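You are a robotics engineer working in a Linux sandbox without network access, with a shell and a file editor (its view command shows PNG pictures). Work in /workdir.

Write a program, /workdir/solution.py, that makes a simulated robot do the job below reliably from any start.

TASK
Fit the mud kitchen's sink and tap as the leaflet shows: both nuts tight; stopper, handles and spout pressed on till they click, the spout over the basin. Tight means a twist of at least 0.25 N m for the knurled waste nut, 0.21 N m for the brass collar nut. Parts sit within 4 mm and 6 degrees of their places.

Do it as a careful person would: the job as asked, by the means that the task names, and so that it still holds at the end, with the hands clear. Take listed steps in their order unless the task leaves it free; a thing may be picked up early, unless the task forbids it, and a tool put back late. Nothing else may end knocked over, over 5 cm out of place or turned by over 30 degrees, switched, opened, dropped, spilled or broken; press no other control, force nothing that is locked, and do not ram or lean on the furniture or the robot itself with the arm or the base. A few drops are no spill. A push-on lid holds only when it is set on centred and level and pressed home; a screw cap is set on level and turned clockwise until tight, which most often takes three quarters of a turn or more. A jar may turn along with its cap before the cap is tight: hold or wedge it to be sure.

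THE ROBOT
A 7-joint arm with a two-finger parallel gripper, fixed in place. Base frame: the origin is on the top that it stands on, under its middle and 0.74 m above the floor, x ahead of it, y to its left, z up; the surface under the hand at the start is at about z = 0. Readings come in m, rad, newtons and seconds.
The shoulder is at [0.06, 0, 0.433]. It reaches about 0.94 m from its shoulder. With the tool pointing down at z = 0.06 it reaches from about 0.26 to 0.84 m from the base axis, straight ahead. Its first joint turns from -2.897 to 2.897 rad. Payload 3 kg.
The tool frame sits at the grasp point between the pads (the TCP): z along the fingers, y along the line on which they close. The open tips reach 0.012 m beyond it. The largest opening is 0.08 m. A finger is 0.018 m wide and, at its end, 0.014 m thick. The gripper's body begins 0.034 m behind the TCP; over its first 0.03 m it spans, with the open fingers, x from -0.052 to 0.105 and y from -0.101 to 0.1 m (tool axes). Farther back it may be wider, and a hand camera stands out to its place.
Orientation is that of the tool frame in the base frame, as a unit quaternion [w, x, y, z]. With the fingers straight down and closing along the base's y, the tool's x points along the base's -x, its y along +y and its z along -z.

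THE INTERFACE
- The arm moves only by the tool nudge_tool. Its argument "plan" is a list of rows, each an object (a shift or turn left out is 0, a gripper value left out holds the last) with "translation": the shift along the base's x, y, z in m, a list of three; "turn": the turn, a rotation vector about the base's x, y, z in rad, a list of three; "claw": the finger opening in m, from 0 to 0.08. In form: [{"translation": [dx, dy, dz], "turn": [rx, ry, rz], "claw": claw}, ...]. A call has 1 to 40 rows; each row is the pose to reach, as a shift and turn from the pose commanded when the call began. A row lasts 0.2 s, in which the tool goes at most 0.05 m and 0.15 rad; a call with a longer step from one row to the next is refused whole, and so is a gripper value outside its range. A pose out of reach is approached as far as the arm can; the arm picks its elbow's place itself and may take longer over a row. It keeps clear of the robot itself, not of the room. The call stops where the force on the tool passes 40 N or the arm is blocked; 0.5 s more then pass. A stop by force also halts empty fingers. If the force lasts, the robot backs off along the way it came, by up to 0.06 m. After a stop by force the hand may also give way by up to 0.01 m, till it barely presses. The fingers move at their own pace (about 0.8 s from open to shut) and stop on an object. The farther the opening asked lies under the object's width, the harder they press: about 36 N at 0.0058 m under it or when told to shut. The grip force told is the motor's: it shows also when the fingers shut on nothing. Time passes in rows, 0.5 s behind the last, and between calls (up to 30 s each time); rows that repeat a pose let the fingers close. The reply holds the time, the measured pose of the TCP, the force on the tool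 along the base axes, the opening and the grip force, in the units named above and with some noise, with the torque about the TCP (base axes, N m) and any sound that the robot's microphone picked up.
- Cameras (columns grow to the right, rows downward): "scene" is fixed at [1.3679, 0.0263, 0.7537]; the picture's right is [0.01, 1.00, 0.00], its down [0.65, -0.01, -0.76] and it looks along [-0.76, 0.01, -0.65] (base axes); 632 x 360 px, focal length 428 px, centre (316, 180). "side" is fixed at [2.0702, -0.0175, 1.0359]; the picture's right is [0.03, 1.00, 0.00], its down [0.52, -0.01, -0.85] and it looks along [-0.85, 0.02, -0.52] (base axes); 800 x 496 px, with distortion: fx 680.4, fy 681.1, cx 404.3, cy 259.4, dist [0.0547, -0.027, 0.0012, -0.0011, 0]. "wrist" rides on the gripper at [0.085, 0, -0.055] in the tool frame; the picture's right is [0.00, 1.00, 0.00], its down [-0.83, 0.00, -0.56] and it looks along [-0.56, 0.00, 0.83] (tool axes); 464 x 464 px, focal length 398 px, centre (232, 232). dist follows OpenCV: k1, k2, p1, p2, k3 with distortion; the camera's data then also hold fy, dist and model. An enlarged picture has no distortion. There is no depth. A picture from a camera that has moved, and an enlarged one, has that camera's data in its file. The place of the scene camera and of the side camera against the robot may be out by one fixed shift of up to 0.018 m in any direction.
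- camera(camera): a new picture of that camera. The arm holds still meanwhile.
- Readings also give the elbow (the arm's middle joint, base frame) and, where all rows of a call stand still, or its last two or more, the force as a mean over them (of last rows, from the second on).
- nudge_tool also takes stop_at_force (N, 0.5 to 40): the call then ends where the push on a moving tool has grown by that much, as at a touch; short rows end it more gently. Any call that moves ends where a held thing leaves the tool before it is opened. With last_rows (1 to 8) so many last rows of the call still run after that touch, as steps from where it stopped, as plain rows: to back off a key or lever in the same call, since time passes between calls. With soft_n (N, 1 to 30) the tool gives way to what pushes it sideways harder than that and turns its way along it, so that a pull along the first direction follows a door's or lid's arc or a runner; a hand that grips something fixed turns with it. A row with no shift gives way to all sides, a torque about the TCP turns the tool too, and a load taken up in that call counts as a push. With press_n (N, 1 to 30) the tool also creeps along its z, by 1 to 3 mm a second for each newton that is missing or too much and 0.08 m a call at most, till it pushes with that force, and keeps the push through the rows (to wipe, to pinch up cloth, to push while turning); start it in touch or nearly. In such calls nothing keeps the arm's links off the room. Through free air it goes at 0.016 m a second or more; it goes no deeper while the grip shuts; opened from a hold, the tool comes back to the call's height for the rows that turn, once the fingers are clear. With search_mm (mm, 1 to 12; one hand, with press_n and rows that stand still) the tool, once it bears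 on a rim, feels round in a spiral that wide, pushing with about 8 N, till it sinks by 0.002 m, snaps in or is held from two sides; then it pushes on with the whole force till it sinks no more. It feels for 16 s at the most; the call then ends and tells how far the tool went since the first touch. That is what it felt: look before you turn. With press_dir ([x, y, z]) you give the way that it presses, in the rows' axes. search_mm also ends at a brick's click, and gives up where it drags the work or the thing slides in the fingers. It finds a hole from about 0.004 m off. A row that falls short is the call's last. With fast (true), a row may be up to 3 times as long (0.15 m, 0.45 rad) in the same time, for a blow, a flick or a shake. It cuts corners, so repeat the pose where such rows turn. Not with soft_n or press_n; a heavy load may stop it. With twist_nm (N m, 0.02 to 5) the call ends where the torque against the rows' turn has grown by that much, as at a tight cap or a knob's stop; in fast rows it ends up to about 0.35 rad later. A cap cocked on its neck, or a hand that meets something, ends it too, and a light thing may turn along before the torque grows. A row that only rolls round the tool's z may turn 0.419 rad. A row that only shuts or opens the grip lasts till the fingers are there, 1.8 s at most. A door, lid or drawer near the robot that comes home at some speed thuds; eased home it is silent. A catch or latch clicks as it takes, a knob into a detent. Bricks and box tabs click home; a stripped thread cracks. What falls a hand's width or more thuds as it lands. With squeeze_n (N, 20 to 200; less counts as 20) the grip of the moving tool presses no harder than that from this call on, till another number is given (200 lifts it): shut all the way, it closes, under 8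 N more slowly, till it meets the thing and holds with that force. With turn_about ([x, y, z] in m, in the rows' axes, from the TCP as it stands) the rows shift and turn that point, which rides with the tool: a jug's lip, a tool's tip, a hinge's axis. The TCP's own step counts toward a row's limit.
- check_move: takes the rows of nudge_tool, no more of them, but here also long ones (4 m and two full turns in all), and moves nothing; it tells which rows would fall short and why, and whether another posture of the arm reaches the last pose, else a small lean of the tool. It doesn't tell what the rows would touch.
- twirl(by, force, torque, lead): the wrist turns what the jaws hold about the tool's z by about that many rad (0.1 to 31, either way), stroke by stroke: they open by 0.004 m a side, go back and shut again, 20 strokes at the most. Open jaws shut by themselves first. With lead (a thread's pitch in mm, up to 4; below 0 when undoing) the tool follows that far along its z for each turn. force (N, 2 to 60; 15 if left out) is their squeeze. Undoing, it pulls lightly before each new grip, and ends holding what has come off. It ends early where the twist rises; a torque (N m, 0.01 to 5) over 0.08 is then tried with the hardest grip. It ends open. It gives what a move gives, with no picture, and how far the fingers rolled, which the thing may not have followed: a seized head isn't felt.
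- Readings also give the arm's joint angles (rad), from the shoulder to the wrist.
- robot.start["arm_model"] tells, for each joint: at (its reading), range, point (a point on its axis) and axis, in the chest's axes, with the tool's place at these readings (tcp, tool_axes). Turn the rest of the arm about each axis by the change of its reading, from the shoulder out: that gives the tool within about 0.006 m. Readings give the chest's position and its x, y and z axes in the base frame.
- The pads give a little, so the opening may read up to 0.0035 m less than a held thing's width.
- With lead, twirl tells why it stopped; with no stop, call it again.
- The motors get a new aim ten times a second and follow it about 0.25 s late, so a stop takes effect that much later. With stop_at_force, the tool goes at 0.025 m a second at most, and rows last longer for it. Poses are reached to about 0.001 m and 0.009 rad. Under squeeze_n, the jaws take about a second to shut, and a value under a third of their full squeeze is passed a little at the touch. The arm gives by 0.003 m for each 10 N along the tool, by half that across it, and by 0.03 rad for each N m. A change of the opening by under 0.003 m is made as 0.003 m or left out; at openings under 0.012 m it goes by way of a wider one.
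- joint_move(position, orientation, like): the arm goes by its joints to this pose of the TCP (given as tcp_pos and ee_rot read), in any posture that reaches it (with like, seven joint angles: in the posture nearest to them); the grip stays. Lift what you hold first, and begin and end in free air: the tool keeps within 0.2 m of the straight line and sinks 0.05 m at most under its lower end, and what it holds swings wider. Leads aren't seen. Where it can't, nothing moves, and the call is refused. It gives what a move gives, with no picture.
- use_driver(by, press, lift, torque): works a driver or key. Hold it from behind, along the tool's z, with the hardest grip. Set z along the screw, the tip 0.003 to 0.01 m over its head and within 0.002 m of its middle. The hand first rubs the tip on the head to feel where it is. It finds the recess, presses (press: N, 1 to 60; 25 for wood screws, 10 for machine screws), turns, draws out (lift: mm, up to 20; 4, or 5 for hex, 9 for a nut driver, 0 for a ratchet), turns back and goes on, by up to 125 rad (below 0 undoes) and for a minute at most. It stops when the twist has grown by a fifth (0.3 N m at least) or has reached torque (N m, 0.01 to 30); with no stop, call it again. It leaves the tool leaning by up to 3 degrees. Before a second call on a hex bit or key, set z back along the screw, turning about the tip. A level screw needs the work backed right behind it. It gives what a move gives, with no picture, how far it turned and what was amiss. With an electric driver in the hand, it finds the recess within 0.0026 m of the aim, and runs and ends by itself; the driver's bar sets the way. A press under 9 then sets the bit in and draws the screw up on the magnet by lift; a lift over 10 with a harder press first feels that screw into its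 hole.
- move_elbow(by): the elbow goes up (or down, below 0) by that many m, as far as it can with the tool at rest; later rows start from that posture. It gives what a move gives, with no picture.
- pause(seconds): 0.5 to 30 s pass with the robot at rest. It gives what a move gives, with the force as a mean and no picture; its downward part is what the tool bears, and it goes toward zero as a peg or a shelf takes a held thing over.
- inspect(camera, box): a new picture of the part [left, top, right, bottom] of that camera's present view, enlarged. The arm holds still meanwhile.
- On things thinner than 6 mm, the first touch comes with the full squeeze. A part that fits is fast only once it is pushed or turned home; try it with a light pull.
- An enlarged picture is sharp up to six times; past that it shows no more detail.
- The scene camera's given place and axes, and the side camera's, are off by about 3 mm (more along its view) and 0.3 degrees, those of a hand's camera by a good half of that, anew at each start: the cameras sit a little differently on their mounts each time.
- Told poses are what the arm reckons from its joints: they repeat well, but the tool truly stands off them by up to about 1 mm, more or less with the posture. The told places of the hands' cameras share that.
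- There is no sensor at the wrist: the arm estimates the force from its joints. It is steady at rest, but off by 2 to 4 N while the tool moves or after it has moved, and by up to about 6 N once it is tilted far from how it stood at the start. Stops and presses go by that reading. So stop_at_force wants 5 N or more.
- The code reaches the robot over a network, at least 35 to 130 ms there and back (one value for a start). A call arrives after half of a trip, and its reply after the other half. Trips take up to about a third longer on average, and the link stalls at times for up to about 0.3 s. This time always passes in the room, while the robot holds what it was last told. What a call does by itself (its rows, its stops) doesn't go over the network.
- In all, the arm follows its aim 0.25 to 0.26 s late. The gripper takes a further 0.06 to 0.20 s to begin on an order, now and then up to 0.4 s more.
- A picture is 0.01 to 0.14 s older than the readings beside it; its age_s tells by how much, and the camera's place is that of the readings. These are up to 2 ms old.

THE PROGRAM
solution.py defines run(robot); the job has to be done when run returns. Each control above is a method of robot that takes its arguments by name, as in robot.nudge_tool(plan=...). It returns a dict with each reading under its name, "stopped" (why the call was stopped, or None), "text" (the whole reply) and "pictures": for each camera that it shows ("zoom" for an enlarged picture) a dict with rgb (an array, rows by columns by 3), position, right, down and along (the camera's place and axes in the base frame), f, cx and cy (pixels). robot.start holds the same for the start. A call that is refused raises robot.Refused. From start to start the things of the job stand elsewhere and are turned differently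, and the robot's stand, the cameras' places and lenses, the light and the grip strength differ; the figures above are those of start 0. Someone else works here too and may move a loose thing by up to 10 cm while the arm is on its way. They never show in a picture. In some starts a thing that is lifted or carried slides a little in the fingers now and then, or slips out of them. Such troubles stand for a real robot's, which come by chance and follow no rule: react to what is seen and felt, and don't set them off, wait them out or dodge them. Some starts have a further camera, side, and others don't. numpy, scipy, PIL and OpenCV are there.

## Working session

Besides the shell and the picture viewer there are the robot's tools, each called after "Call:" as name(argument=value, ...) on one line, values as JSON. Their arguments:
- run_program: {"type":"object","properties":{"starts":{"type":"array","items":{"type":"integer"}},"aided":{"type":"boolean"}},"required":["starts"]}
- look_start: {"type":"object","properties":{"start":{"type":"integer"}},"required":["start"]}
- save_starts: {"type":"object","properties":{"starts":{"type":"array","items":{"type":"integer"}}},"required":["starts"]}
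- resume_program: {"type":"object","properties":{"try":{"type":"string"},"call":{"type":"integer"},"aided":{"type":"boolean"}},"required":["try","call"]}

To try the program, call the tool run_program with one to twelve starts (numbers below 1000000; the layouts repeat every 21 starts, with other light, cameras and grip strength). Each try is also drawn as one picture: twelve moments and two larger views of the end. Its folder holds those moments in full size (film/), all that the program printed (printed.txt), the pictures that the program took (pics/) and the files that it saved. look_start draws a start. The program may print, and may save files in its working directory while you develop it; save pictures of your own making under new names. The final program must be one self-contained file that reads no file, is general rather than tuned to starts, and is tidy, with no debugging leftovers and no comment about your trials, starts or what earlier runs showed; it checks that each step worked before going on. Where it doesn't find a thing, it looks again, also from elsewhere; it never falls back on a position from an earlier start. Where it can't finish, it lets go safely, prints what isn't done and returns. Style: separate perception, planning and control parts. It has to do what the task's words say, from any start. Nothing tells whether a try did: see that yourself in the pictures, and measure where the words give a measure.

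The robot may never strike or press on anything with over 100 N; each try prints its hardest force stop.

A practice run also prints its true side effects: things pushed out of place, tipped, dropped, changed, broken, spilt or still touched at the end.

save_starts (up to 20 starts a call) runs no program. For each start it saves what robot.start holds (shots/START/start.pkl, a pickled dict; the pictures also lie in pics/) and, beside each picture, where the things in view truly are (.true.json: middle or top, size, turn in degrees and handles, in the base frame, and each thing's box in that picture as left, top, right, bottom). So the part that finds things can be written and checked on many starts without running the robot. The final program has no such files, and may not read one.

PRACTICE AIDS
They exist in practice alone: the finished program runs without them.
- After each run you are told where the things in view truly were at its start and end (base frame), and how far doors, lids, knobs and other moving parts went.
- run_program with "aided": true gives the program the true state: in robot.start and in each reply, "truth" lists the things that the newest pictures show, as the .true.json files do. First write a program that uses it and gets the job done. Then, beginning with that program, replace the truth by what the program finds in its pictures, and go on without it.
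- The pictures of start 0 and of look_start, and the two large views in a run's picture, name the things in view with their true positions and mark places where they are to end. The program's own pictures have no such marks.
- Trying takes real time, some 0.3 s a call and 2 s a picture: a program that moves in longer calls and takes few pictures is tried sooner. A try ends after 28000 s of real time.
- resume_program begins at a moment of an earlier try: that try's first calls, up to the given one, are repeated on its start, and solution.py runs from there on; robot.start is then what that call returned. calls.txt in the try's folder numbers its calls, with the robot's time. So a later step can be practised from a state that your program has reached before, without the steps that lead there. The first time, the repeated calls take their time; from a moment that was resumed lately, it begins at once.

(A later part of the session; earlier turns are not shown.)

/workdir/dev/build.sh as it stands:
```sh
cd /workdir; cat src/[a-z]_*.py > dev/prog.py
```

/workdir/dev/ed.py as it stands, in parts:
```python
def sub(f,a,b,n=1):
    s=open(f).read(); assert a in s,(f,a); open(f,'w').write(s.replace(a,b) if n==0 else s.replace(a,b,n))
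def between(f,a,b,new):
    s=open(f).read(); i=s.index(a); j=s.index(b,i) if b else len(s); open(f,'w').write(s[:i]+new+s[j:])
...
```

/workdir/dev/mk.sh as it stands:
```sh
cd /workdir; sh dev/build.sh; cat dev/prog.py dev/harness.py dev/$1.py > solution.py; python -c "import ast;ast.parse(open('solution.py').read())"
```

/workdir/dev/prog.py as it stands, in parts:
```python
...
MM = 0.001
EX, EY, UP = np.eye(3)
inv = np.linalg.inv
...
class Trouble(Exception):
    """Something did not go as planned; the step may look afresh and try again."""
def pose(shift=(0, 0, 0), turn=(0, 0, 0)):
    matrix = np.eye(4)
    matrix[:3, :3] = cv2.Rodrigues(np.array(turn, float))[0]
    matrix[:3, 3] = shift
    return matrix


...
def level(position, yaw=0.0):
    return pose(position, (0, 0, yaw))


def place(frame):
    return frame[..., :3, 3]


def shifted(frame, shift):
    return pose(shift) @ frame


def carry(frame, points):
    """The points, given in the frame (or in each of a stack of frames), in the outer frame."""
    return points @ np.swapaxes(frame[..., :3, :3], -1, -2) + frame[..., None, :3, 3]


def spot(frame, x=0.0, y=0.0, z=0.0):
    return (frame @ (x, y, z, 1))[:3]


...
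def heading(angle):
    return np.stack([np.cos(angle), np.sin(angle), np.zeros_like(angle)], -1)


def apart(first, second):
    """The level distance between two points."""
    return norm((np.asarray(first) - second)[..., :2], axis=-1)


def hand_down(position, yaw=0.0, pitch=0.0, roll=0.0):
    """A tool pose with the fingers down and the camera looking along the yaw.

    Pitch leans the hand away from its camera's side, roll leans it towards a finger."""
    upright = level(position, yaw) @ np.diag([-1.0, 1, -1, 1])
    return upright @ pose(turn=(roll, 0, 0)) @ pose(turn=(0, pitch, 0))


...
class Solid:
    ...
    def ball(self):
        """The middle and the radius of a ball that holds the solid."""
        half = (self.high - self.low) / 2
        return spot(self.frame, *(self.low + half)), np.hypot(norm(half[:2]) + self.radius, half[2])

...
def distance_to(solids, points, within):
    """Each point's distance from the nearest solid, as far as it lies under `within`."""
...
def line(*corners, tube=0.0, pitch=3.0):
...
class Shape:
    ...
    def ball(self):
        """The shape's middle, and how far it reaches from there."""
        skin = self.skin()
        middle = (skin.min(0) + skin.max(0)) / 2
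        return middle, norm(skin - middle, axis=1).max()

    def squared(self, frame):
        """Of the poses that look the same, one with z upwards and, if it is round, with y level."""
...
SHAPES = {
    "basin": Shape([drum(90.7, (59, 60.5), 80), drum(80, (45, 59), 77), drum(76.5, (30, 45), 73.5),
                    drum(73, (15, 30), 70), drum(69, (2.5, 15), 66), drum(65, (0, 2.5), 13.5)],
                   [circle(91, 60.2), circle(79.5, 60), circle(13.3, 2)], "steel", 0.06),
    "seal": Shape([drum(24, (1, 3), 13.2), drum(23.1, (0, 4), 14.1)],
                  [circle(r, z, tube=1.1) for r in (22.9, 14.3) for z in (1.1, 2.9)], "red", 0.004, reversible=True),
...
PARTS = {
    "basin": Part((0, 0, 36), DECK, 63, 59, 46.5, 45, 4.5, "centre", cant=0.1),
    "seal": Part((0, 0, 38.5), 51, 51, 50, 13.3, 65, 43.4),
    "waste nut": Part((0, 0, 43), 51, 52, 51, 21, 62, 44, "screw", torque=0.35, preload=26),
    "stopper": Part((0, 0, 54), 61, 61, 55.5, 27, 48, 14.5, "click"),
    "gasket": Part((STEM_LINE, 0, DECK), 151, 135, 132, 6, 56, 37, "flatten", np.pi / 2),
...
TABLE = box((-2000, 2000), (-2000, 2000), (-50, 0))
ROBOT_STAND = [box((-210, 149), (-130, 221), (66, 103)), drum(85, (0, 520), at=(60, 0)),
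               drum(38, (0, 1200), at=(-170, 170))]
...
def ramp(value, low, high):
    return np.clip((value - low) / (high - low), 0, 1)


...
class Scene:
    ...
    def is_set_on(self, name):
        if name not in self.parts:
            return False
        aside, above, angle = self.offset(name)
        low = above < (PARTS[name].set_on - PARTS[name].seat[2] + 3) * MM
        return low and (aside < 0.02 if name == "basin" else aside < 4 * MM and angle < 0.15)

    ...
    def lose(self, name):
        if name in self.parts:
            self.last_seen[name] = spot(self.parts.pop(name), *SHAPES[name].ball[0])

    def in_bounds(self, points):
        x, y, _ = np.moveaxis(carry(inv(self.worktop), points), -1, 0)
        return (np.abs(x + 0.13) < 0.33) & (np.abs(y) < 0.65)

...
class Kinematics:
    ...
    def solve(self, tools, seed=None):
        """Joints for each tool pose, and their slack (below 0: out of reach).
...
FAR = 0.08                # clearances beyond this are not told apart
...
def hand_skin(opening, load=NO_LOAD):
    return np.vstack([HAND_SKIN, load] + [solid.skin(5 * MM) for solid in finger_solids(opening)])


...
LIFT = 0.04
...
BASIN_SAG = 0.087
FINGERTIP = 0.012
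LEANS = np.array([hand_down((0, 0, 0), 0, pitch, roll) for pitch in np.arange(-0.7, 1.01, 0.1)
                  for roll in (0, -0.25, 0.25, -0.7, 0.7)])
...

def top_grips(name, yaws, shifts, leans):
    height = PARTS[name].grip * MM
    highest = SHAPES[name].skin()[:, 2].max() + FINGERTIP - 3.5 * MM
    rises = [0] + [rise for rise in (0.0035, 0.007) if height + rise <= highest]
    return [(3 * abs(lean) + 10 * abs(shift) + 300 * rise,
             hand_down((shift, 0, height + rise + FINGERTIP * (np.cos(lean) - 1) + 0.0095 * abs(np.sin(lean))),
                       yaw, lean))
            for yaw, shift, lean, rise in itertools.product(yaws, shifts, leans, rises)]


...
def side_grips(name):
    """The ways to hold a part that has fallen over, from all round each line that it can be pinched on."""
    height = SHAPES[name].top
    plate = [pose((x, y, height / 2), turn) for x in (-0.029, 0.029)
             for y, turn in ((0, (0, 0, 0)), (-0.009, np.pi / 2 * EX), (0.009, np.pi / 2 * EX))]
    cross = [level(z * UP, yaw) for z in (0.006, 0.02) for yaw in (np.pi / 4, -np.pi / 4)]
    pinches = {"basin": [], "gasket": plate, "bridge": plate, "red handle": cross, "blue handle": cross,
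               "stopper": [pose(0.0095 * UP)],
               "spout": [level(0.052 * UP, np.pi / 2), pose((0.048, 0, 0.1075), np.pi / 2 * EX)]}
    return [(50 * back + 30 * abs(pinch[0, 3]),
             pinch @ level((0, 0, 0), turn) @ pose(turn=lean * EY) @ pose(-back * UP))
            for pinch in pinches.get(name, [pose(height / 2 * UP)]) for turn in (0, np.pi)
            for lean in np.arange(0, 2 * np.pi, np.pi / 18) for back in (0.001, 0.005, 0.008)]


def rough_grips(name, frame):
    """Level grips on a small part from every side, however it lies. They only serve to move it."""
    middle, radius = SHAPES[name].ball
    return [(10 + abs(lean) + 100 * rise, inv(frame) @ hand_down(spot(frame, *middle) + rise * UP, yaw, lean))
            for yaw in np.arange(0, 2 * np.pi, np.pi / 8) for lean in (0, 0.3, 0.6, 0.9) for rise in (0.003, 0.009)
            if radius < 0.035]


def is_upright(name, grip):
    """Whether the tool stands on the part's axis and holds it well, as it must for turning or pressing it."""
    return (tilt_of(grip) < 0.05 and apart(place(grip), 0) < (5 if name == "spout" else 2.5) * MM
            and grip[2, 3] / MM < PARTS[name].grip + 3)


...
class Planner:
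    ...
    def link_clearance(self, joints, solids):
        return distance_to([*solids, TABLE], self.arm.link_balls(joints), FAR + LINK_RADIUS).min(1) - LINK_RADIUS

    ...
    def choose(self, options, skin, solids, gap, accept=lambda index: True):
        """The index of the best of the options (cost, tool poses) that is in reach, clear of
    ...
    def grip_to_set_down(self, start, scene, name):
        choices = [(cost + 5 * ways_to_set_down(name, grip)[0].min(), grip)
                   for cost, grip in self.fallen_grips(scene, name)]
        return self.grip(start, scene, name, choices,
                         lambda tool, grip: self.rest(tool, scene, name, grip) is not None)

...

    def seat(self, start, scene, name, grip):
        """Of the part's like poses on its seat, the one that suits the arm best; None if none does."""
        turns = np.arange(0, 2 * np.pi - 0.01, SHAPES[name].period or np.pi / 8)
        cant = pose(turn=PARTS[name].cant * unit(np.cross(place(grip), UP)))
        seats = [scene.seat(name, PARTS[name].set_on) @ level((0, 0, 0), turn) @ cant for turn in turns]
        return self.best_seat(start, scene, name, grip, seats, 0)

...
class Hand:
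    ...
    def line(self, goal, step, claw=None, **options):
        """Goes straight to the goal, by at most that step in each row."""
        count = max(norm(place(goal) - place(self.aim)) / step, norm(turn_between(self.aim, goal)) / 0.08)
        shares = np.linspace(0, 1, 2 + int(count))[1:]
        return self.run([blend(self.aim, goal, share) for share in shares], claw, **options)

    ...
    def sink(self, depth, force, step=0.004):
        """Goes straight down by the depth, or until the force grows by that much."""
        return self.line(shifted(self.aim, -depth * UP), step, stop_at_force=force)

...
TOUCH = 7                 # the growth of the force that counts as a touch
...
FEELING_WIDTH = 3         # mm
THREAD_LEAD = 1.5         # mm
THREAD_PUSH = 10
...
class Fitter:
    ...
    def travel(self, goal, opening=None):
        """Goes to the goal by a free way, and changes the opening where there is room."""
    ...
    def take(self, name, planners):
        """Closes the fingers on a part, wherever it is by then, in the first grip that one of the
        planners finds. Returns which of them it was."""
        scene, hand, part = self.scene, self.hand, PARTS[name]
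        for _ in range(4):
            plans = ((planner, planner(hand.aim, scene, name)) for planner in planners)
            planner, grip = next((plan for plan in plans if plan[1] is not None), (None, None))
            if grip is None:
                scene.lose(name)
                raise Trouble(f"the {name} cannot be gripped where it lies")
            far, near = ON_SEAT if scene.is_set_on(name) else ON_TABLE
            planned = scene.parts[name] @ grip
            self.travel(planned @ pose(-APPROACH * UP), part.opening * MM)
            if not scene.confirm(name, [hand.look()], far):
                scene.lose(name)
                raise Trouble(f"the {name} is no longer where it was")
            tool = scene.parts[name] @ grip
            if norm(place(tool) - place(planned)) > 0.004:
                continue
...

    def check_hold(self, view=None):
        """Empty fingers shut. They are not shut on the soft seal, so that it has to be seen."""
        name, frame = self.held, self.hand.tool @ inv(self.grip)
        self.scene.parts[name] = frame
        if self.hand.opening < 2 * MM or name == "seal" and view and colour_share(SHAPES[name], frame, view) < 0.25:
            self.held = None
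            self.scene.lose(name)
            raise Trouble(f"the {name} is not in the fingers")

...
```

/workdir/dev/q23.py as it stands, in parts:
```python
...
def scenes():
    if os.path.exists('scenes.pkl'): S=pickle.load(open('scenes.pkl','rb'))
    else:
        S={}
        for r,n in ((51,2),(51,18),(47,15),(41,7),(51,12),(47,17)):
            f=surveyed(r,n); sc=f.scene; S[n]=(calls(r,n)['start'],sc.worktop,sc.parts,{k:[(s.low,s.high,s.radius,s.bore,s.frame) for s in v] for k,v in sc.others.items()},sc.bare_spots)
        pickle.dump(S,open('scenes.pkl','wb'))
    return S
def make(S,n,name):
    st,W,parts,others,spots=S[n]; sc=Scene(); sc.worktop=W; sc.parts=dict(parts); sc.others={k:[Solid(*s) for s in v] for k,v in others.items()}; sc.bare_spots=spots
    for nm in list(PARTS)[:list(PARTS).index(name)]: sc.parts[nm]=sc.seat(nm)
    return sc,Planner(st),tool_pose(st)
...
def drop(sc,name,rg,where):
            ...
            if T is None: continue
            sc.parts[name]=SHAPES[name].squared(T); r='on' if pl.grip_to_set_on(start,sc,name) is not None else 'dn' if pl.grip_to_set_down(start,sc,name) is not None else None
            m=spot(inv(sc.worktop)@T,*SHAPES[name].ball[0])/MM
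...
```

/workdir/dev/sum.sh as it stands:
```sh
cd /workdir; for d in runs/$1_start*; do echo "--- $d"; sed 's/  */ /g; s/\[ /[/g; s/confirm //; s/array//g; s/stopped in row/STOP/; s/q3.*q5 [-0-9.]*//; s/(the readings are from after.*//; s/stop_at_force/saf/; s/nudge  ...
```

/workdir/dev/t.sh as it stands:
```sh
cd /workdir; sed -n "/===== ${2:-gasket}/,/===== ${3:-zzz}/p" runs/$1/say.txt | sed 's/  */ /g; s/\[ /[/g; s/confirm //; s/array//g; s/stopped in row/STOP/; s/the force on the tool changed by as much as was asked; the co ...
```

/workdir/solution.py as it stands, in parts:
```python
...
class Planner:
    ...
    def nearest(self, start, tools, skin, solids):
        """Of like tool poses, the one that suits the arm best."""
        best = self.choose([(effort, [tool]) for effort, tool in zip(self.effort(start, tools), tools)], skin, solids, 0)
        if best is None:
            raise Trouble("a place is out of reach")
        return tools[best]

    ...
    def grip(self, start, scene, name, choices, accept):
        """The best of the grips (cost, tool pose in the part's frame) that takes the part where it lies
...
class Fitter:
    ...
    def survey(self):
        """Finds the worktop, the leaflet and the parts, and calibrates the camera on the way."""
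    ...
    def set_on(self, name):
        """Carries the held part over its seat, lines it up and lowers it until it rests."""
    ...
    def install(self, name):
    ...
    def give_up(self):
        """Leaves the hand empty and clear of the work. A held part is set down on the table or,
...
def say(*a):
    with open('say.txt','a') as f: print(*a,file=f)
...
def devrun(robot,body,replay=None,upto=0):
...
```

```bash
cd /workdir; sh dev/build.sh; cat dev/dbg.py dev/ed.py | head -60; cat > dev/q26.py <<'EOF'
from q23 import *
S=scenes(); rg=np.random.default_rng(int(sys.argv[1]))
for name in sys.argv[2].split(','):
  for n in S:
    sc,pl,start=make(S,n,name); T=drop(sc,name,rg,'wall')
    if T is None: continue
    T=SHAPES[name].squared(T); sc.parts[name]=T; mid=spot(T,*SHAPES[name].ball[0])
    solids=[s for s in sc.solids(name) if s is not TABLE]; skin=hand_skin(PARTS[name].opening*MM)
    tools=[];par=[]
    for yaw in np.arange(0,2*np.pi,np.pi/16):
        for lean in np.arange(-0.6,1.11,0.1):
            t=hand_down(mid*(1,1,0),yaw,lean); low=carry(t,skin)[:,2].min(); t=shifted(t,max(MM-low,mid[2])*UP); tools.append(t); par.append((yaw,lean,t[2,3]))
    tools=np.array(tools); par=np.array(par); J,sl=pl.arm.solve(tools)
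    gap=distance_to([*solids,*ROBOT_STAND],carry(tools,skin),FAR).min(1); lg=pl.link_clearance(J,solids)
    ok=(gap>0); m=spot(inv(sc.worktop)@T,*SHAPES[name].ball[0])/MM
    print(name,n,m[:2].round(),'r %.2f'%apart(mid,pl.arm.shoulder),'hand ok',ok.sum(),'reach',(ok&(sl>.06)).sum(),'links',(ok&(sl>.06)&(lg>0)).sum())
    k=np.flatnonzero(ok&(sl>.06)&(lg>0)); k=k[np.argsort(par[k,2])][:4]
    for i in k: print('    ',(par[i]*(1,1,1e3)).round(2),'gap %.1f link %.1f'%(gap[i]*1e3,lg[i]*1e3))
EOF
cd dev; time python q26.py 1 seal,stopper,'collar nut'
```

```text
"""state after the survey of a record"""
from util import *
import prog
class Rep:
    Refused=RuntimeError
    def __init__(s,r,n): d=calls(r,n); s.start=d['start']; s.c=d['calls']; s.i=0
    def __getattr__(s,name):
        def f(**k):
            nm,_,r=s.c[s.i]; s.i+=1; assert nm==name,(s.i,nm,name)
            if isinstance(r,Exception): raise r
            return r
        return f
prog.note=lambda *a:None
def surveyed(r,n,done=0):
    f=Fitter(Rep(r,n)); f.survey()
    for nm in list(PARTS)[:done]: f.scene.parts[nm]=f.scene.seat(nm)
    return f
def sub(f,a,b,n=1):
    s=open(f).read(); assert a in s,(f,a); open(f,'w').write(s.replace(a,b) if n==0 else s.replace(a,b,n))
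def between(f,a,b,new):
    s=open(f).read(); i=s.index(a); j=s.index(b,i) if b else len(s); open(f,'w').write(s[:i]+new+s[j:])
A,B,C,D,E,G,H=['/workdir/src/'+x for x in ('a_geometry.py','b_world.py','c_perception.py','d_finders.py','e_planning.py','g_control.py','h_job.py')]
seal 2 [ -84. -185.] r 0.61 hand ok 25 reach 16 links 16
     [ 4.52  0.9  15.9 ] gap 0.9 link 55.3
     [ 4.52  0.5  16.09] gap 1.0 link 66.9
     [ 4.71  0.5  16.09] gap 1.0 link 68.2
     [ 4.91  0.5  16.09] gap 1.0 link 66.9
seal 18 [ -59. -184.] r 0.62 hand ok 19 reach 14 links 14
     [ 4.71  0.5  16.09] gap 1.2 link 67.4
     [ 4.52  0.5  16.09] gap 1.1 link 66.0
     [ 4.91  0.5  16.09] gap 1.1 link 66.1
     [ 1.57 -0.5  16.09] gap 0.3 link 67.4
seal 15 [-198. -147.] r 0.59 hand ok 10 reach 10 links 6
     [ 3.73  0.5  16.09] gap 1.0 link 12.8
     [ 3.93  0.5  16.09] gap 1.0 link 12.1
     [ 4.12  0.5  16.09] gap 1.0 link 14.3
     [ 4.32  0.5  16.09] gap 1.0 link 20.9
seal 7 [ -60. -184.] r 0.59 hand ok 25 reach 19 links 19
     [ 5.5  0.9 15.9] gap 9.0 link 61.6
     [ 5.3  0.9 15.9] gap 0.1 link 53.9
     [ 5.3   0.5  16.09] gap 1.0 link 66.3
     [ 5.69  0.5  16.09] gap 1.0 link 66.3
seal 12 [-199. -125.] r 0.57 hand ok 8 reach 8 links 4
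     [ 4.71  0.5  16.09] gap 0.4 link 33.0
     [ 4.91  0.5  16.09] gap 1.4 link 33.0
     [ 4.71  0.6  16.27] gap 0.8 link 11.8
     [ 4.91  0.6  16.27] gap 3.0 link 11.9
seal 17 [ -86. -184.] r 0.66 hand ok 25 reach 6 links 6
     [ 0.    0.5  16.09] gap 0.6 link 67.6
     [ 0.2   0.5  16.09] gap 0.6 link 66.3
     [ 6.09  0.5  16.09] gap 0.6 link 66.3
     [ 3.14 -0.5  16.09] gap 1.0 link 67.6
stopper 2 [-125. -176.] r 0.58 hand ok 4 reach 4 links 4
     [ 4.71  0.5  16.09] gap 1.0 link 60.5
     [ 4.71  0.8  16.18] gap 0.4 link 61.1
     [ 4.71  0.6  16.27] gap 1.1 link 68.0
     [ 4.71  0.7  16.3 ] gap 0.7 link 72.0
stopper 18 [ -18. -173.] r 0.63 hand ok 0 reach 0 links 0
stopper 15 [ -98. -173.] r 0.65 hand ok 0 reach 0 links 0
stopper 7 [-210. -299.] r 0.63 hand ok 108 reach 84 links 82
     [ 1.18 -0.   13.47] gap 4.4 link 71.7
     [ 0.98 -0.   13.47] gap 4.8 link 71.7
     [ 4.12 -0.   13.47] gap 4.8 link 71.3
     [ 4.32 -0.   13.47] gap 4.4 link 71.3
stopper 12 [ -66. -177.] r 0.68 hand ok 7 reach 1 links 1
     [ 0.    0.5  16.09] gap 1.2 link 61.4
stopper 17 [-224. -269.] r 0.71 hand ok 127 reach 71 links 66
     [ 0.   -0.5  16.48] gap 3.7 link 31.1
     [ 0.   -0.4  16.48] gap 3.6 link 12.8
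     [ 0.   -0.3  16.48] gap 3.5 link 19.9
     [ 0.   -0.2  16.48] gap 2.6 link 42.1
collar nut 2 [ -3. 177.] r 0.41 hand ok 7 reach 7 links 7
     [ 1.57  0.9  15.91] gap 1.4 link 37.1
     [ 1.57  0.5  16.09] gap 1.1 link 61.4
     [ 1.57  0.8  16.18] gap 1.5 link 51.3
     [ 1.57  0.6  16.27] gap 2.1 link 68.9
collar nut 18 [ 18. 178.] r 0.43 hand ok 8 reach 8 links 8
     [ 1.57  0.9  15.91] gap 2.2 link 40.2
     [ 1.57  0.5  16.09] gap 0.7 link 62.0
     [ 1.57  0.8  16.18] gap 2.3 link 52.6
     [ 1.57  0.6  16.27] gap 2.9 link 69.6
collar nut 15 [-17. 176.] r 0.44 hand ok 7 reach 7 links 7
     [ 2.36  0.9  15.91] gap 0.9 link 54.3
     [ 2.36  0.5  16.09] gap 1.2 link 61.0
     [ 2.36  0.8  16.18] gap 1.0 link 66.9
     [ 2.36  0.6  16.27] gap 1.6 link 68.5
collar nut 7 [-16. 176.] r 0.40 hand ok 7 reach 7 links 7
     [ 2.36  0.9  15.9 ] gap 0.6 link 56.2
     [ 2.36  0.5  16.09] gap 1.1 link 60.7
     [ 2.36  0.8  16.18] gap 0.7 link 69.5
     [ 2.36  0.6  16.27] gap 1.3 link 68.2
collar nut 12 [-28. 173.] r 0.46 hand ok 0 reach 0 links 0
collar nut 17 [ -5. 171.] r 0.39 hand ok 0 reach 0 links 0
real	0m44.005s
user	1m0.080s
sys	0m2.116s
```

```bash
cd /workdir; for f in runs/0[2-5]*_start*/say.txt; do awk -v f=$(basename $(dirname $f)) '/=====/{p=$2" "$3} /left the tool|not in the fingers/{print f, p, "|", $0}' $f; done | sed 's/  */ /g; s/\[ /[/g; s/q3.*q5 [-0-9.]*//' | cut -c1-170 | grep -v '#' | head -60; ls runs | wc -l
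```

```text
035_start0 gasket | 39 nudge 5 t72 [274.8 198.7 73.3] F [1.2, 1.4, -0.4] w 0.0  stopped in row 5: the held thing left the tool; the commanded pose is now the measured one
040_start2 basin | 65 nudge 7 {'stop_at_force': 20} t116 [411.7 -298.8 212.9] F [0.7, 0.9, 1.4] w 0.004  stopped in row 6: the held thing left the tool; the commanded pos
041_start3 stopper | 140 nudge 19 t376 [799.9 -316.7 173. ] F [0.0, -1.1, -1.3] w 0.0  heard: thud stopped in row 6: the held thing left the tool; the commanded pose is n
041_start3 bridge | 297 nudge 12 t604 [421.3 195.9 131.6] F [0.0, -0.6, -0.1] w 0.0  stopped in row 3: the held thing left the tool; the commanded pose is now the measure
041_start5 seal | 116 nudge 6 t178 [629.5 -236.2 31.2] F [-1.5, -1.1, 0.7] w 0.0381  stopped in row 1: the held thing left the tool; the commanded pose is now the measure
041_start7 seal | 70 nudge 4 t113 [646.5 -245. 28.6] F [-0.1, -0.4, -0.4] w 0.0446  stopped in row 4: the held thing left the tool; the commanded pose is now the measured
041_start7 stopper | 139 nudge 5 t308 [673.4 -402.1 67.3] F [0.2, -1.2, 0.2] w 0.0  stopped in row 5: the held thing left the tool; the commanded pose is now the measured
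042_start11 | 410 nudge 6 t686 [186.4 319.9 64.1] F [0.0, -1.0, -0.6] w 0.0204  stopped in row 6: the held thing left the tool; the commanded pose is now the measured one
042_start3 | 75 nudge 29 t140 [614.2 -376.7 120.7] F [-1.7, -0.6, 0.0] w 0.0  stopped in row 5: the held thing left the tool; the commanded pose is now the measured one
042_start3 | 126 nudge 19 t224 [522.7 -13.8 203.9] F [-0.7, -1.6, -0.6] w 0.0  stopped in row 8: the held thing left the tool; the commanded pose is now the measured one
042_start8 | 127 nudge 14 t208 [80. 403.9 178.5] F [-0.2, 1.5, -2.0] w 0.0  heard: thud stopped in row 5: the held thing left the tool; the commanded pose is now the meas
047_start17 seal | 61 nudge 4 t131 [711.1 82.5 28.8] F [1.0, 0.0, -0.2] w 0.0424  stopped in row 2: the held thing left the tool; the commanded pose is now the measured o
047_start17 waste nut | 92 nudge 6 t174 [822.1 25.9 47.8] F [1.0, 0.7, -0.5] w 0.019  stopped in row 4: the held thing left the tool; the commanded pose is now the measur
051_start2 stopper | 133 nudge 21 t310 [434.3 -537. 168.3] F [0.2, -1.4, 1.9] w 0.0  heard: thud stopped in row 12: the held thing left the tool; the commanded pose is no
84
```

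```bash
cd /workdir; cp -r src /tmp/src_052a; cd dev; cat > /tmp/e.py <<'EOF'
from ed import *
sub(E,'''FINGERTIP = 0.012
''','''RAKE = 0.07               # how far a part is dragged out of a tight corner
FINGERTIP = 0.012
''')
sub(E,'''def top_grips(name, yaws, shifts, leans):''','''def tip_depth(lean):
    """How far the fingers' lowest edge is under the TCP when the hand leans."""
    return FINGERTIP * np.cos(lean) + 0.0095 * abs(np.sin(lean))


def top_grips(name, yaws, shifts, leans):''')
sub(E,'''             hand_down((shift, 0, height + rise + FINGERTIP * (np.cos(lean) - 1) + 0.0095 * abs(np.sin(lean))),
                       yaw, lean))
''','''             hand_down((shift, 0, height + rise + tip_depth(lean) - FINGERTIP), yaw, lean))
''')
between(E,'def rough_grips','def is_upright','''def rough_grips(name, frame):
    """Level grips on a small part from every side, however it lies. They only serve to move it."""
    middle, radius = carry(frame, SHAPES[name].ball[0][None])[0], SHAPES[name].ball[1]
    floor = carry(frame, SHAPES[name].skin(4 * MM))[:, 2].min()
    return [(10 + lean + 100 * (rise + back), inv(frame) @ hand_down(
        middle - back * heading(yaw) + max(rise, floor + 1.3 * MM + tip_depth(lean) - middle[2]) * UP, yaw, lean))
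        for yaw in np.arange(0, 2 * np.pi, np.pi / 12) for lean in ROUGH_LEANS
        for rise, back in ((0.003, 0), (0.009, 0), (0.003, 0.004), (0.003, 0.008)) if radius < 0.035]


''')
sub(E,'''LEANS = np.array(''','''ROUGH_LEANS = (0, 0.3, 0.55, 0.7, 0.85)
LEANS = np.array(''')
sub(E,'''"spout": [level(0.052 * UP, np.pi / 2), pose((0.048, 0, 0.1075), np.pi / 2 * EX)]}''',
'''"spout": [level((x, 0, z), np.pi / 2) for x, z in ((0, 0.01), (0, 0.052), (0, 0.07), (0.085, 0.075))]
               + [pose((x, 0, 0.1075), np.pi / 2 * EX) for x in (0.04, 0.06)]}''')
sub(E,'''    def seat(self, start, scene, name, grip):''','''    def rake(self, start, scene, name):
        """Where the shut fingers bear on a part that cannot be gripped, and the shift by which they
        drag it into the open; None if there is no such way."""
        skin = carry(scene.parts[name], SHAPES[name].skin(3 * MM))
        aside = apart(skin, skin.mean(0))
        core = skin[aside < aside.min() + 6 * MM]
        top = np.r_[core.mean(0)[:2], core[:, 2].max()]
        floor = np.r_[top[:2], skin[:, 2].min() - 4 * MM]
        solids = [solid for solid in scene.solids(name) if solid is not TABLE]
        options = []
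        for way in RAKE * heading(np.arange(0, 2 * np.pi, np.pi / 6)):
            rooms = distance_to(solids, skin + 5 * MM * UP + np.linspace(0, way, 8)[:, None], FAR).min(1)
            borne = distance_to(scene.solids(name), floor + way, FAR) <= 0
            if rooms.min() > min(rooms[0], 0) - MM and borne and scene.in_bounds((top + way)[None])[0]:
                cost = 4 * ramp(rooms[-1], FAR, 0) + 8 * abs(apart(top + way, self.arm.shoulder) - 0.55)
                tools = [(lean, hand_down(top + tip_depth(lean) * UP, yaw, lean))
                         for yaw in np.arange(0, 2 * np.pi, np.pi / 8) for lean in ROUGH_LEANS]
                options += [(cost + lean, [tool, shifted(tool, way), shifted(tool, LIFT * UP)]) for lean, tool in tools]
        best = self.choose(options, hand_skin(0), solids, 2 * MM)
        return None if best is None else options[best][1][:2]

    def seat(self, start, scene, name, grip):''')
sub(H,'''            if grip is None:
                scene.lose(name)
                raise Trouble(f"the {name} cannot be gripped where it lies")
''','''            if grip is None:
                self.rake(name)
                raise Trouble(f"the {name} could not be gripped where it lay")
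''')
sub(H,'''    def check_hold(self, view=None):''','''    def rake(self, name):
        """Drags a loose part into the open with the fingertips."""
        scene, hand = self.scene, self.hand
        tools = None if scene.is_set_on(name) else self.planner.rake(hand.aim, scene, name)
        if tools:
            way = place(tools[1]) - place(tools[0])
            self.travel(shifted(tools[0], LIFT * UP), 0.004)
            hand.sink(LIFT + 3 * MM, TOUCH, 0.003)
            hand.line(shifted(hand.aim, way), 0.003, press_n=RAKING_PUSH, press_dir=(-UP).tolist())
            hand.aim = hand.tool
            hand.rise(LIFT)
            scene.parts[name] = shifted(scene.parts[name], way)
        scene.lose(name)

    def check_hold(self, view=None):''')
sub(H,'''THREAD_LEAD = 1.5 ''','''RAKING_PUSH = 8
THREAD_LEAD = 1.5 ''')
sub('q23.py',''' else 'dn' if pl.grip_to_set_down(start,sc,name) is not None else None''',''' else 'dn' if pl.grip_to_set_down(start,sc,name) is not None else 'rake' if pl.rake(start,sc,name) is not None else None''')
EOF
PYTHONPATH=. python /tmp/e.py; sh build.sh; (python q23.py 1 wall > /tmp/o1 2>&1 &  python q23.py 2 deck,table > /tmp/o2 2>&1; wait); cat /tmp/o1 /tmp/o2
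```

```text
wall seal dn dn NO(15 -198,-146 t0.0 r0.59) dn rake NO(17 -86,-184 t0.0 r0.66) 84s
wall waste nut dn on dn dn NO(12 -65,-170 t1.6 r0.68) dn 42s
wall stopper dn dn dn on on dn 25s
wall collar nut dn NO(18 13,169 t1.6 r0.42) NO(15 38,169 t1.6 r0.49) dn on dn 56s
wall red handle on dn dn dn dn dn 43s
wall gasket NO(2 -219,83 t0.0 r0.31) on on rake on 27s
wall bridge dn rake dn rake dn dn 30s
wall spout on on dn rake NO(12 -167,546 t1.6 r0.33) on 25s
deck seal on on on on on on 6s
deck waste nut dn on on dn on on 11s
deck stopper dn dn dn on dn dn 32s
deck collar nut on on on on on dn 7s
deck red handle dn on dn dn dn dn 28s
deck gasket on on on on on 3s
deck bridge on on dn on dn 4s
deck spout on on on on on on 16s
table seal on dn on on rake NO(17 -113,-187 t0.0 r0.65) 53s
table waste nut on on on on dn dn 11s
table stopper dn dn rake dn dn on 26s
table collar nut on on on on dn on 10s
table red handle dn dn on on on dn 15s
table gasket on on on rake rake 27s
table bridge dn rake on on dn on 6s
table spout on dn NO(15 -316,365 t1.6 r0.16) NO(7 -257,312 t1.6 r0.07) on NO(17 -237,41 t1.6 r0.47) 36s
```

```bash
cd /workdir; cat > dev/e10.py <<'EOF'
"""injected drops at the worktop's wall"""
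import random as _rnd
def body(tap):
    f=Fitter(tap); f.survey(); rg=_rnd.Random(SEED+int(abs(f.scene.worktop[0,3])*1e6)); armed=set(DROPS)
    h=f.hand; set_on=f.set_on; W=f.scene.worktop
    def bad(name):
        if name not in armed: return set_on(name)
        armed.discard(name); side=np.sign((inv(W)@h.tool)[1,3]); half={'seal':24,'waste nut':23,'stopper':17,'gasket':19,'bridge':19,'collar nut':16,'spout':14}.get(name,22)
        p=np.array([rg.uniform(-90,30),side*(160+half+rg.uniform(4,12)),max(40,82-f.grip[2,3]/MM)])*MM
        tools=[W@level(p,a)@f.grip for a in (0,np.pi)]
        try: t=f.planner.nearest(h.aim,tools,hand_skin(0.06),f.scene.solids(name)); f.travel(t)
        except Trouble as e: say('EV nodrop',e); return set_on(name)
        say('EV drop',name,np.round(p*1e3)); h.run([h.aim]*4,min(0.08,h.opening+0.012)); h.rise(0.05); h.run([h.aim]*5,0.0434 if name=='seal' else 0)
        raise Trouble('dropped')
    f.set_on=bad
    for name in NAMES:
        say('=====',name)
        try: f.install(name); say('EV fitted',name)
        except Trouble as t: say('EV FAILED',name,t); f.give_up()
def run(robot): devrun(robot,body)
EOF
sh dev/mk.sh e10; echo "SEED=1; NAMES=list(PARTS); DROPS=['seal','stopper','gasket','bridge','collar nut','spout']" >> solution.py
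```

```text
(no output)
```

Call:
run_program(starts=[0,4], aided=true)

```text
start 0: the program ran to its end; ended at 2105 s after 906 calls; force stops 0; side effects: none; picture: runs/052_start0/film.png
truly, at the start (base frame, m): small steel basin middle [0.781, -0.14, 0.031], turned 110.0 degrees; red waste seal middle [0.585, -0.215, 0.018], turned 102.0 degrees; black tap gasket middle [0.225, 0.234, 0.023], turned 144.0 degrees; chrome tap bridge middle [0.345, 0.259, 0.01], turned 130.0 degrees; knurled waste nut middle [0.656, -0.338, 0.009], turned 125.0 degrees; black sink stopper middle [0.641, -0.425, 0.015], turned 119.0 degrees; brass collar nut middle [0.462, 0.253, 0.007], turned 104.0 degrees; red tap handle middle [0.438, 0.324, 0.013], turned 130.0 degrees; blue tap handle middle [0.285, 0.379, 0.013], turned 152.0 degrees; swan neck spout middle [0.149, 0.23, 0.069], turned 54.0 degrees; tap parts board middle [0.197, 0.229, 0.015], turned 144.0 degrees
truly, at the end (base frame, m): small steel basin middle [0.553, 0.059, 0.067], turned 157.0 degrees; red waste seal middle [0.554, 0.059, 0.041], turned 104.0 degrees; black tap gasket middle [0.458, -0.037, 0.097], turned 135.0 degrees; chrome tap bridge middle [0.458, -0.037, 0.109], turned 135.0 degrees; knurled waste nut middle [0.554, 0.059, 0.052], turned 128.0 degrees; black sink stopper middle [0.554, 0.059, 0.069], turned 14.0 degrees; brass collar nut middle [0.458, -0.037, 0.126], turned 28.0 degrees; red tap handle middle [0.499, -0.078, 0.135], turned 45.0 degrees; blue tap handle middle [0.417, 0.004, 0.135], turned 45.0 degrees; swan neck spout middle [0.487, -0.007, 0.193], turned 135.0 degrees; leaflet middle [0.343, -0.255, 0.133], turned 146.0 degrees;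 ribbed seal rest middle [0.585, -0.215, 0.008], turned 102.0 degrees

start 4: the program ran to its end; ended at 1413 s after 636 calls; force stops 0; side effects: none; picture: runs/052_start4/film.png
truly, at the start (base frame, m): small steel basin middle [0.441, -0.761, 0.031], turned 92.0 degrees; red waste seal middle [0.284, -0.643, 0.018], turned 115.0 degrees; black tap gasket middle [0.294, -0.072, 0.023], turned 87.0 degrees; chrome tap bridge middle [0.42, -0.143, 0.01], turned 96.0 degrees; knurled waste nut middle [0.175, -0.677, 0.009], turned 97.0 degrees; black sink stopper middle [0.262, -0.725, 0.015], turned 89.0 degrees; brass collar nut middle [0.555, -0.215, 0.007], turned 95.0 degrees; red tap handle middle [0.505, -0.084, 0.013], turned 67.0 degrees; blue tap handle middle [0.483, -0.008, 0.013], turned 82.0 degrees; swan neck spout middle [0.249, -0.01, 0.069], turned -3.0 degrees; leaflet middle [0.074, -0.39, 0.133], turned 91.0 degrees
truly, at the end (base frame, m): small steel basin middle [0.434, -0.402, 0.067], turned -157.0 degrees; red waste seal middle [0.434, -0.4, 0.041], turned 92.0 degrees; black tap gasket middle [0.298, -0.401, 0.097], turned 90.0 degrees; chrome tap bridge middle [0.298, -0.401, 0.109], turned 90.0 degrees; knurled waste nut middle [0.434, -0.4, 0.052], turned 125.0 degrees; black sink stopper middle [0.407, -0.62, 0.012], turned -49.0 degrees; brass collar nut middle [0.298, -0.4, 0.126], turned 33.0 degrees; red tap handle middle [0.298, -0.458, 0.135], turned 0.0 degrees; blue tap handle middle [0.298, -0.342, 0.135], turned 0.0 degrees; swan neck spout middle [0.339, -0.4, 0.193], turned 90.0 degrees; leaflet middle [0.074, -0.39, 0.133], turned 91.0 degrees
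```

```bash
cd /workdir; for s in 0 4; do echo "---- $s"; grep -E '^#|^EV|stray|=====|set down|Error|real time|press_dir|limit' runs/052_start$s/say.txt | sed 's/  */ /g; s/\[ /[/g; s/q3.*q5 [-0-9.]*//' | grep -v 'is fitted' | cut -c1-170; done
```

```text
---- 0
===== basin
EV fitted basin
===== seal
EV nodrop a place is out of reach
EV fitted seal
===== waste nut
# the waste nut is no longer where it was; trying again
* 114 stray waste nut 0.88 mid [580.3 -367. 9.5] tilt 0 true [580.0, -367.0, 9.0] tilt 0
EV fitted waste nut
===== stopper
EV drop stopper [-36. -183. 55.]
# dropped; trying again
# the stopper is not in the fingers
* 189 stray stopper 0.26 mid [657.7 -93. 9.9] tilt 123 true [658.0, -95.0, 15.0] tilt 0
* 202 stray stopper 0.58 mid [659.9 -91.7 17.3] tilt 12 true [658.0, -95.0, 15.0] tilt 0
# the stopper does not go onto its seat; trying again
# the stopper does not go onto its seat; trying again
* 251 set down stopper 0.028 0.4965 [0.657 -0.338 0.009 1. ]
# the stopper cannot be brought to its seat in this grip; trying again
* 269 stray stopper 0.79 mid [659.6 -333.5 14.4] tilt 0 true [659.0, -334.0, 15.0] tilt 0
# a move was stopped: stopped in row 12: the held thing left the tool; the commanded pose is now the measured one; trying again
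# the stopper is not in the fingers
* 302 stray stopper 0.81 mid [653.4 -123.6 14.1] tilt 1 true [653.0, -124.0, 15.0] tilt 0
# the stopper has moved in the fingers; trying again
EV fitted stopper
===== gasket
EV nodrop a place is out of reach
EV fitted gasket
===== bridge
EV nodrop a place is out of reach
EV fitted bridge
===== collar nut
EV drop collar nut [-9. 180. 63.]
# dropped; trying again
# the collar nut is not in the fingers
* 506 stray collar nut 0.91 mid [421.3 178.5 6.5] tilt 179 true [421.0, 179.0, 7.0] tilt 0
# no way is free; trying again
EV fitted collar nut
===== red handle
EV fitted red handle
===== blue handle
EV fitted blue handle
===== spout
EV drop spout [-31. 181. 40.]
# dropped; trying again
# the spout is not in the fingers
* 660 stray spout 0.67 mid [311. 134.5 12.1] tilt 83 true [309.0, 134.0, 14.0] tilt 83
# a move was stopped: the held thing left the tool; the commanded pose is now the measured one; trying again
# the spout is not in the fingers
* 696 stray spout 0.10 mid [402.2 151. 116.5] tilt 170 true [424.0, 320.0, 10.0] tilt 93
* 707 stray spout 0.18 mid [520.2 424.6 24.3] tilt 88 true [424.0, 320.0, 10.0] tilt 93
* 719 stray spout 0.07 mid [486.8 -34.1 133.4] tilt 163 true [424.0, 320.0, 10.0] tilt 93
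* 733 stray spout 0.18 mid [481. -218.2 102. ] tilt 82 true [424.0, 320.0, 10.0] tilt 93
* 745 stray spout 0.05 mid [507.2 -291.3 79.6] tilt 82 true [424.0, 320.0, 10.0] tilt 93
* 755 stray spout 0.22 mid [963.2 -48.6 11.4] tilt 83 true [424.0, 320.0, 10.0] tilt 93
* 770 stray spout 0.23 mid [417.8 -21.5 193.9] tilt 35 true [424.0, 320.0, 10.0] tilt 93
* 781 stray spout 0.12 mid [568.8 -177.5 80.3] tilt 119 true [424.0, 320.0, 10.0] tilt 93
* 795 stray spout 0.27 mid [490.2 370.6 13.1] tilt 84 true [424.0, 320.0, 10.0] tilt 93
* 806 stray spout 0.16 mid [481. 238. 112.2] tilt 82 true [424.0, 320.0, 10.0] tilt 93
* 818 stray spout 0.16 mid [556.6 121.4 191.8] tilt 42 true [424.0, 320.0, 10.0] tilt 93
* 838 stray spout 0.14 mid [397.1 230.8 73.6] tilt 145 true [424.0, 320.0, 10.0] tilt 93
* 849 stray spout 0.64 mid [425.2 321.5 11.9] tilt 93 true [424.0, 320.0, 10.0] tilt 93
# the spout does not go onto its seat; trying again
EV fitted spout
real time 1911
---- 4
===== basin
EV fitted basin
===== seal
EV nodrop a place is out of reach
EV fitted seal
===== waste nut
EV fitted waste nut
===== stopper
EV drop stopper [-60. -187. 55.]
# dropped; trying again
# the stopper is not in the fingers
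* 155 stray stopper 0.64 mid [404.4 -590.3 12.8] tilt 120 true [407.0, -590.0, 13.0] tilt 119
 161 nudge 24 {'press_n': 8, 'press_dir': [-0.0, -0.0, -1.0]} t398 [366.3 -650.2 18.8] F [0.8, 1.9, -0.1] w 0.0041 
# the stopper could not be gripped where it lay; trying again
* 181 stray stopper 0.74 mid [403.4 -621.4 12.6] tilt 118 true [405.0, -621.0, 13.0] tilt 119
# there is no room to set the stopper down; trying again
# there is no room to set the stopper down; trying again
# there is no room to set the stopper down; trying again
# there is no room to set the stopper down; trying again
# there is no room to set the stopper down; trying again
# there is no room to set the stopper down; trying again
# there is no room to set the stopper down; trying again
# there is no room to set the stopper down; trying again
EV FAILED stopper the stopper could not be fitted
# there is no room to set the stopper down
* 219 set down stopper 2.0966 0.0028 [0.396 -0.617 0.021 1. ]
===== gasket
EV nodrop a place is out of reach
# the gasket sticks on the stems; trying again
EV fitted gasket
===== bridge
EV nodrop a place is out of reach
EV fitted bridge
===== collar nut
# the collar nut is no longer where it was; trying again
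* 390 stray collar nut 0.83 mid [497.3 -135.9 6.4] tilt 1 true [498.0, -136.0, 7.0] tilt 0
EV drop collar nut [-3. 185. 68.]
# dropped; trying again
# the collar nut is not in the fingers
* 426 stray collar nut 0.81 mid [430.2 -214.7 6.6] tilt 0 true [431.0, -214.0, 7.0] tilt 0
# no way is free; trying again
EV fitted collar nut
===== red handle
EV fitted red handle
===== blue handle
EV fitted blue handle
===== spout
EV drop spout [-51. 182. 40.]
# dropped; trying again
# the spout is not in the fingers
* 587 stray spout 0.72 mid [457.8 -159.8 9.5] tilt 94 true [459.0, -158.0, 10.0] tilt 93
EV fitted spout
real time 1251
```

```bash
cd /workdir; cat dev/util.py dev/ov.py; sh dev/t.sh 052_start0 spout | head -60
```

```text
import sys,pickle,glob,json; sys.path.insert(0,'/workdir/dev')
import numpy as np, cv2
from prog import *
from vis0 import sheet
np.set_printoptions(precision=2,suppress=True,linewidth=200)
def L(r,n=6): return pickle.load(open(f'/workdir/runs/{r:03d}_start{n}/log.pkl','rb'))
def truth0(n):
    T={}
    for f in glob.glob(f'/workdir/shots/{n}/pics/*.true.json'):
        for t in json.load(open(f))['things']: T[t['name']]=t
    return T
ca=unit(np.array([-0.5625,0,0.8268])); M0=np.eye(4); M0[:3,:3]=np.c_[[0,1,0],np.cross(ca,[0,1,0]),ca]; M0[:3,3]=[.085,0,-.055]
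C6=np.array([1.41,0.59,0.48,2.89,1.17,0.63])*1e-3
M6=np.load('/workdir/dev/mount6.npy')
def V(e,M=M6):
    T=np.eye(4); T[:3,:3]=e['R']; T[:3,3]=e['p']; return View(e['pic'],T,e['w'],M)
def overlay(view,items,scale=1,crop=None,screens=()):
    im=view.rgb.copy(); o=np.zeros(2)
    if crop is not None:
        c,h=crop; o=np.clip(np.round(c-h),0,464-2*h).astype(int); im=im[o[1]:o[1]+2*h,o[0]:o[0]+2*h]; scale=scale*232/h
    im=cv2.resize(im,None,fx=scale,fy=scale,interpolation=cv2.INTER_CUBIC)
    for sh,T in items:
        ol=Outline(sh,T,view,screens)
        for u in (ol.pixels(T)-o)*scale-0.5: cv2.circle(im,tuple(np.round(u*16).astype(int).tolist()),14,(255,255,0),-1,cv2.LINE_AA,4)
    return im
TN={'basin':'small steel basin','seal':'red waste seal','waste nut':'knurled waste nut','stopper':'black sink stopper','gasket':'black tap gasket','bridge':'chrome tap bridge','collar nut':'brass collar nut','red handle':'red tap handle','blue handle':'blue tap handle','spout':'swan neck spout'}
def true_pose(T,name):
    t=T[TN[name]]
    if name=='spout':
        g=T['black tap gasket']; u=heading(np.radians(t['yaw']+90))
        if (np.array(t['centre'])-g['centre'])@u<0: u=-u
        return level([*(np.array(t['centre'])+u*0.0405)[:2],0.01],np.arctan2(-u[1],-u[0]))
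    return level([*t['centre'][:2],t['foot_top_z'][0]],np.radians(t['yaw']))
class _U(pickle.Unpickler):
    def find_class(s,m,n): return RuntimeError if n=='Refused' else super().find_class(m,n)
def calls(r,n): return _U(open(f'/workdir/runs/{r:03d}_start{n}/calls.pkl','rb')).load()
def told_mount(start):
    p=start['pictures']['wrist']; return inv(tool_pose(start))@pose(p['position'],Rotation.from_matrix(np.c_[p['right'],p['down'],p['along']]).as_rotvec())
def views(r,n,M=None):
    d=calls(r,n); out=[]; last=d['start']; M=told_mount(last) if M is None else M
    for i,(name,k,rep) in enumerate(d['calls']):
        if isinstance(rep,Exception): continue
        if 'tcp_pos' in rep: last=rep
        for cam,p in rep.get('pictures',{}).items():
            if cam in('wrist','zoom'): v=View(p,tool_pose(last),last['gripper_width'],M); v.n=i+1; out.append(v)
    return out
"""ov.py run start call[:name][:z] ... : overlays of the noted fits"""
from util import *
import os
r,n=int(sys.argv[1]),int(sys.argv[2]); N=pickle.load(open(f'/workdir/runs/{r:03d}_start{n}/notes.pkl','rb'))
Vs={v.n:v for v in views(r,n)}; ims=[]
for a in sys.argv[3:]:
    zoom=a.endswith('z'); raw=a.startswith('r'); c=int(a.strip('zr')); v=Vs[c]; items=[]
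    for e in N:
        if e[0]==c and e[1]!='calib':
            v.camera=e[3][-1]; items.append((WORKTOP if e[1]=='worktop' else SHAPES[e[1]],e[2]))
    crop=(v.project(spot(items[0][1],z=items[0][0].top/2)),120) if zoom and items else None
    im=overlay(v,[] if raw else items,1,crop); cv2.putText(im,a,(5,20),0,0.6,(255,0,255),2); ims.append(im)
sheet(ims,min(4,len(ims)),0.85 if len(ims)>3 else 1)
===== spout
 627 12 t1334 [177.3 251.2 165.6] F [-0.8, 0.4, -0.6] w 0.0499 
 628 joint 0 t1336 [177.9 252. 165.6] F [-0.4, -0.3, -1.6] w 0.0499 
* 630 spout sup 0.86 col 0.99 [114.5 255.6 10.4] d [-0.7 -0.3 0. ] r [-0. -0. 0.001]
 631 3 t1338 [169.5 243.8 149.8] F [-0.4, 0.9, -0.9] w 0.0499 
 632 9 {'saf': 10} t1341 [156.2 226.1 116.1] F [-0.8, -0.4, 0.3] w 0.0499 
* 634 spout sup 0.80 col 1.00 [114.6 255.5 10.4] d [0.2 -0.1 0. ] r [0. -0. 0.002]
 635 4 t1344 [156.2 226.1 116.3] F [-0.5, -0.2, 0.5] w 0.0147 
 636 5 t1346 [155.8 225.4 156.1] F [-0.5, 1.2, -3.4] w 0.0147 
* 638 spout sup 0.76 col 1.00 [113.9 254.5 50.4] d [0.1 -0.6 -0.1] r [0.006 0.001 -0.002]
 639 29 t1353 [371.1 132.1 147. ] F [-0.7, 2.1, 1.2] w 0.0147 
EV drop spout [-31. 181. 40.]
 640 4 t1355 [371. 132.3 147. ] F [-0.8, 2.3, 1.5] w 0.0269 
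 641 7 t1357 [371.2 132.5 196.8] F [-0.6, 1.3, -0.7] w 0.0269 
 642 5 t1359 [371.2 132.5 196.7] F [-0.5, 1.4, -0.8] w 0.0 
# dropped; trying again
 643 9 {'saf': 28} t1361 [370.8 132.3 236.3] F [1.3, 0.5, 0.0] w 0.0 
# the spout is not in the fingers
 646 11 t1365 [389.3 102.1 355.8] F [0.5, 1.8, 0.0] w 0.0797 
 649 24 t1372 [388. 149.1 268.2] F [0.1, -0.2, 0.7] w 0.0797 
 650 22 t1377 [361.7 230.4 203.4] F [0.2, -1.2, 0.8] w 0.0797 
 651 1 t1378 [359.1 234. 200.7] F [1.2, -0.3, 0.8] w 0.0797 
 654 20 t1384 [322.9 174.8 218. ] F [0.2, 2.0, -1.5] w 0.0797 
 655 8 t1386 [304.3 154.2 230.1] F [-1.2, 1.5, -0.6] w 0.0797 
 658 18 t1392 [385. 84.4 200.1] F [0.5, 2.5, 0.4] w 0.0797 
* 660 stray spout 0.67 mid [311. 134.5 12.1] tilt 83 true [309.0, 134.0, 14.0] tilt 83
 661 22 t1422 [367.4 199.3 176.6] F [2.2, -0.6, 1.7] w 0.0496 
 662 2 t1423 [367.9 181.1 146.7] F [1.1, 2.0, 1.8] w 0.0496 
 663 7 t1426 [315.6 167.7 76.2] F [1.6, 1.1, 1.2] w 0.0496 
* 665 spout sup 0.79 col 0.71 [372.5 171.7 9.4] d [0.7 1.9 0. ] r [0. 0. -0.02]
 666 3 t1429 [319.1 170. 56.3] F [1.0, 0.4, 1.8] w 0.0496 
 667 8 {'saf': 10} t1431 [321. 175. 16.8] F [1.0, -0.2, 3.1] w 0.0496 
* 669 spout sup 0.62 col 0.77 [375.1 170.5 9.4] d [1. 2.7 0. ] r [0. 0. -0.012]
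 670 1 t1433 [323.2 174.3 17.2] F [0.6, -0.1, 2.3] w 0.0496 
 671 4 t1435 [324. 174.1 16.8] F [1.1, 0.9, 1.0] w 0.015 
 672 6 t1436 [323.5 173.8 56.8] F [1.4, 1.2, 0.0] w 0.0147 
* 674 spout sup 0.78 col 0.90 [369.8 169.9 53.3] d [4.6 -0.4 -4.4] r [0.104 -0.033 -0.021]
 675 joint 0 t1441 [347.2 220.1 87.6] F [-0.3, 0.7, -0.9] w 0.0147 
 676 joint 0 t1442 [354.3 239.5 119.7] F [-0.8, 1.1, -0.6] w 0.0147 
 677 joint 0 t1444 [353.2 233.4 139.8] F [0.6, 0.7, 1.5] w 0.0  stopped: the held thing left the tool; the commanded pose is now the measure
# a move was stopped: the held thing left the tool; the commanded pose is now the measured one; trying again
 678 9 {'saf': 28} t1446 [352.9 232.4 179.8] F [0.9, 0.7, -0.4] w 0.0 
# the spout is not in the fingers
 681 11 t1450 [369.2 163.4 355.6] F [0.2, 0.7, -0.3] w 0.0797 
 682 joint 0 t1452 [370.5 162.8 355.3] F [-0.2, 1.7, 1.6] w 0.0797 
 685 7 t1455 [385.9 167. 311.5] F [-0.1, -0.6, 0.6] w 0.0797 
 686 joint 0 t1456 [387. 167.4 311.5] F [0.2, 0.2, 1.2] w 0.0797 
 689 14 t1461 [375.9 89.4 321.2] F [-0.9, 2.0, 0.2] w 0.0797 
 690 joint 0 t1462 [375.9 89.4 321.3] F [-1.4, 0.9, 0.1] w 0.0797 
 693 17 t1468 [450.8 44.4 311.1] F [-1.5, 0.7, 1.5] w 0.0797 
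 694 joint 0 t1469 [450.6 43.7 311. ] F [1.0, 0.3, 1.2] w 0.0797 
* 696 stray spout 0.10 mid [402.2 151. 116.5] tilt 170 true [424.0, 320.0, 10.0] tilt 93
 697 22 t1491 [439.9 378.4 243.5] F [1.0, -0.3, 0.3] w 0.0797 
 698 6 t1493 [399.4 447.3 218.3] F [0.2, -0.1, 1.6] w 0.0797 
 701 15 t1497 [398.5 345.1 218.5] F [1.2, 0.7, 0.6] w 0.0797 
 702 joint 0 t1499 [399. 345. 218.7] F [0.0, 0.9, -0.4] w 0.0797 
 705 17 t1504 [515.9 372. 218.4] F [0.3, 0.3, 0.0] w 0.0797 
* 707 stray spout 0.18 mid [520.2 424.6 24.3] tilt 88 true [424.0, 320.0, 10.0] tilt 93
 708 23 t1529 [494.6 193.4 289.3] F [0.7, 2.6, 0.3] w 0.0797 
 709 17 t1533 [435.3 98.6 311.7] F [0.2, 1.3, 0.0] w 0.0797 
```

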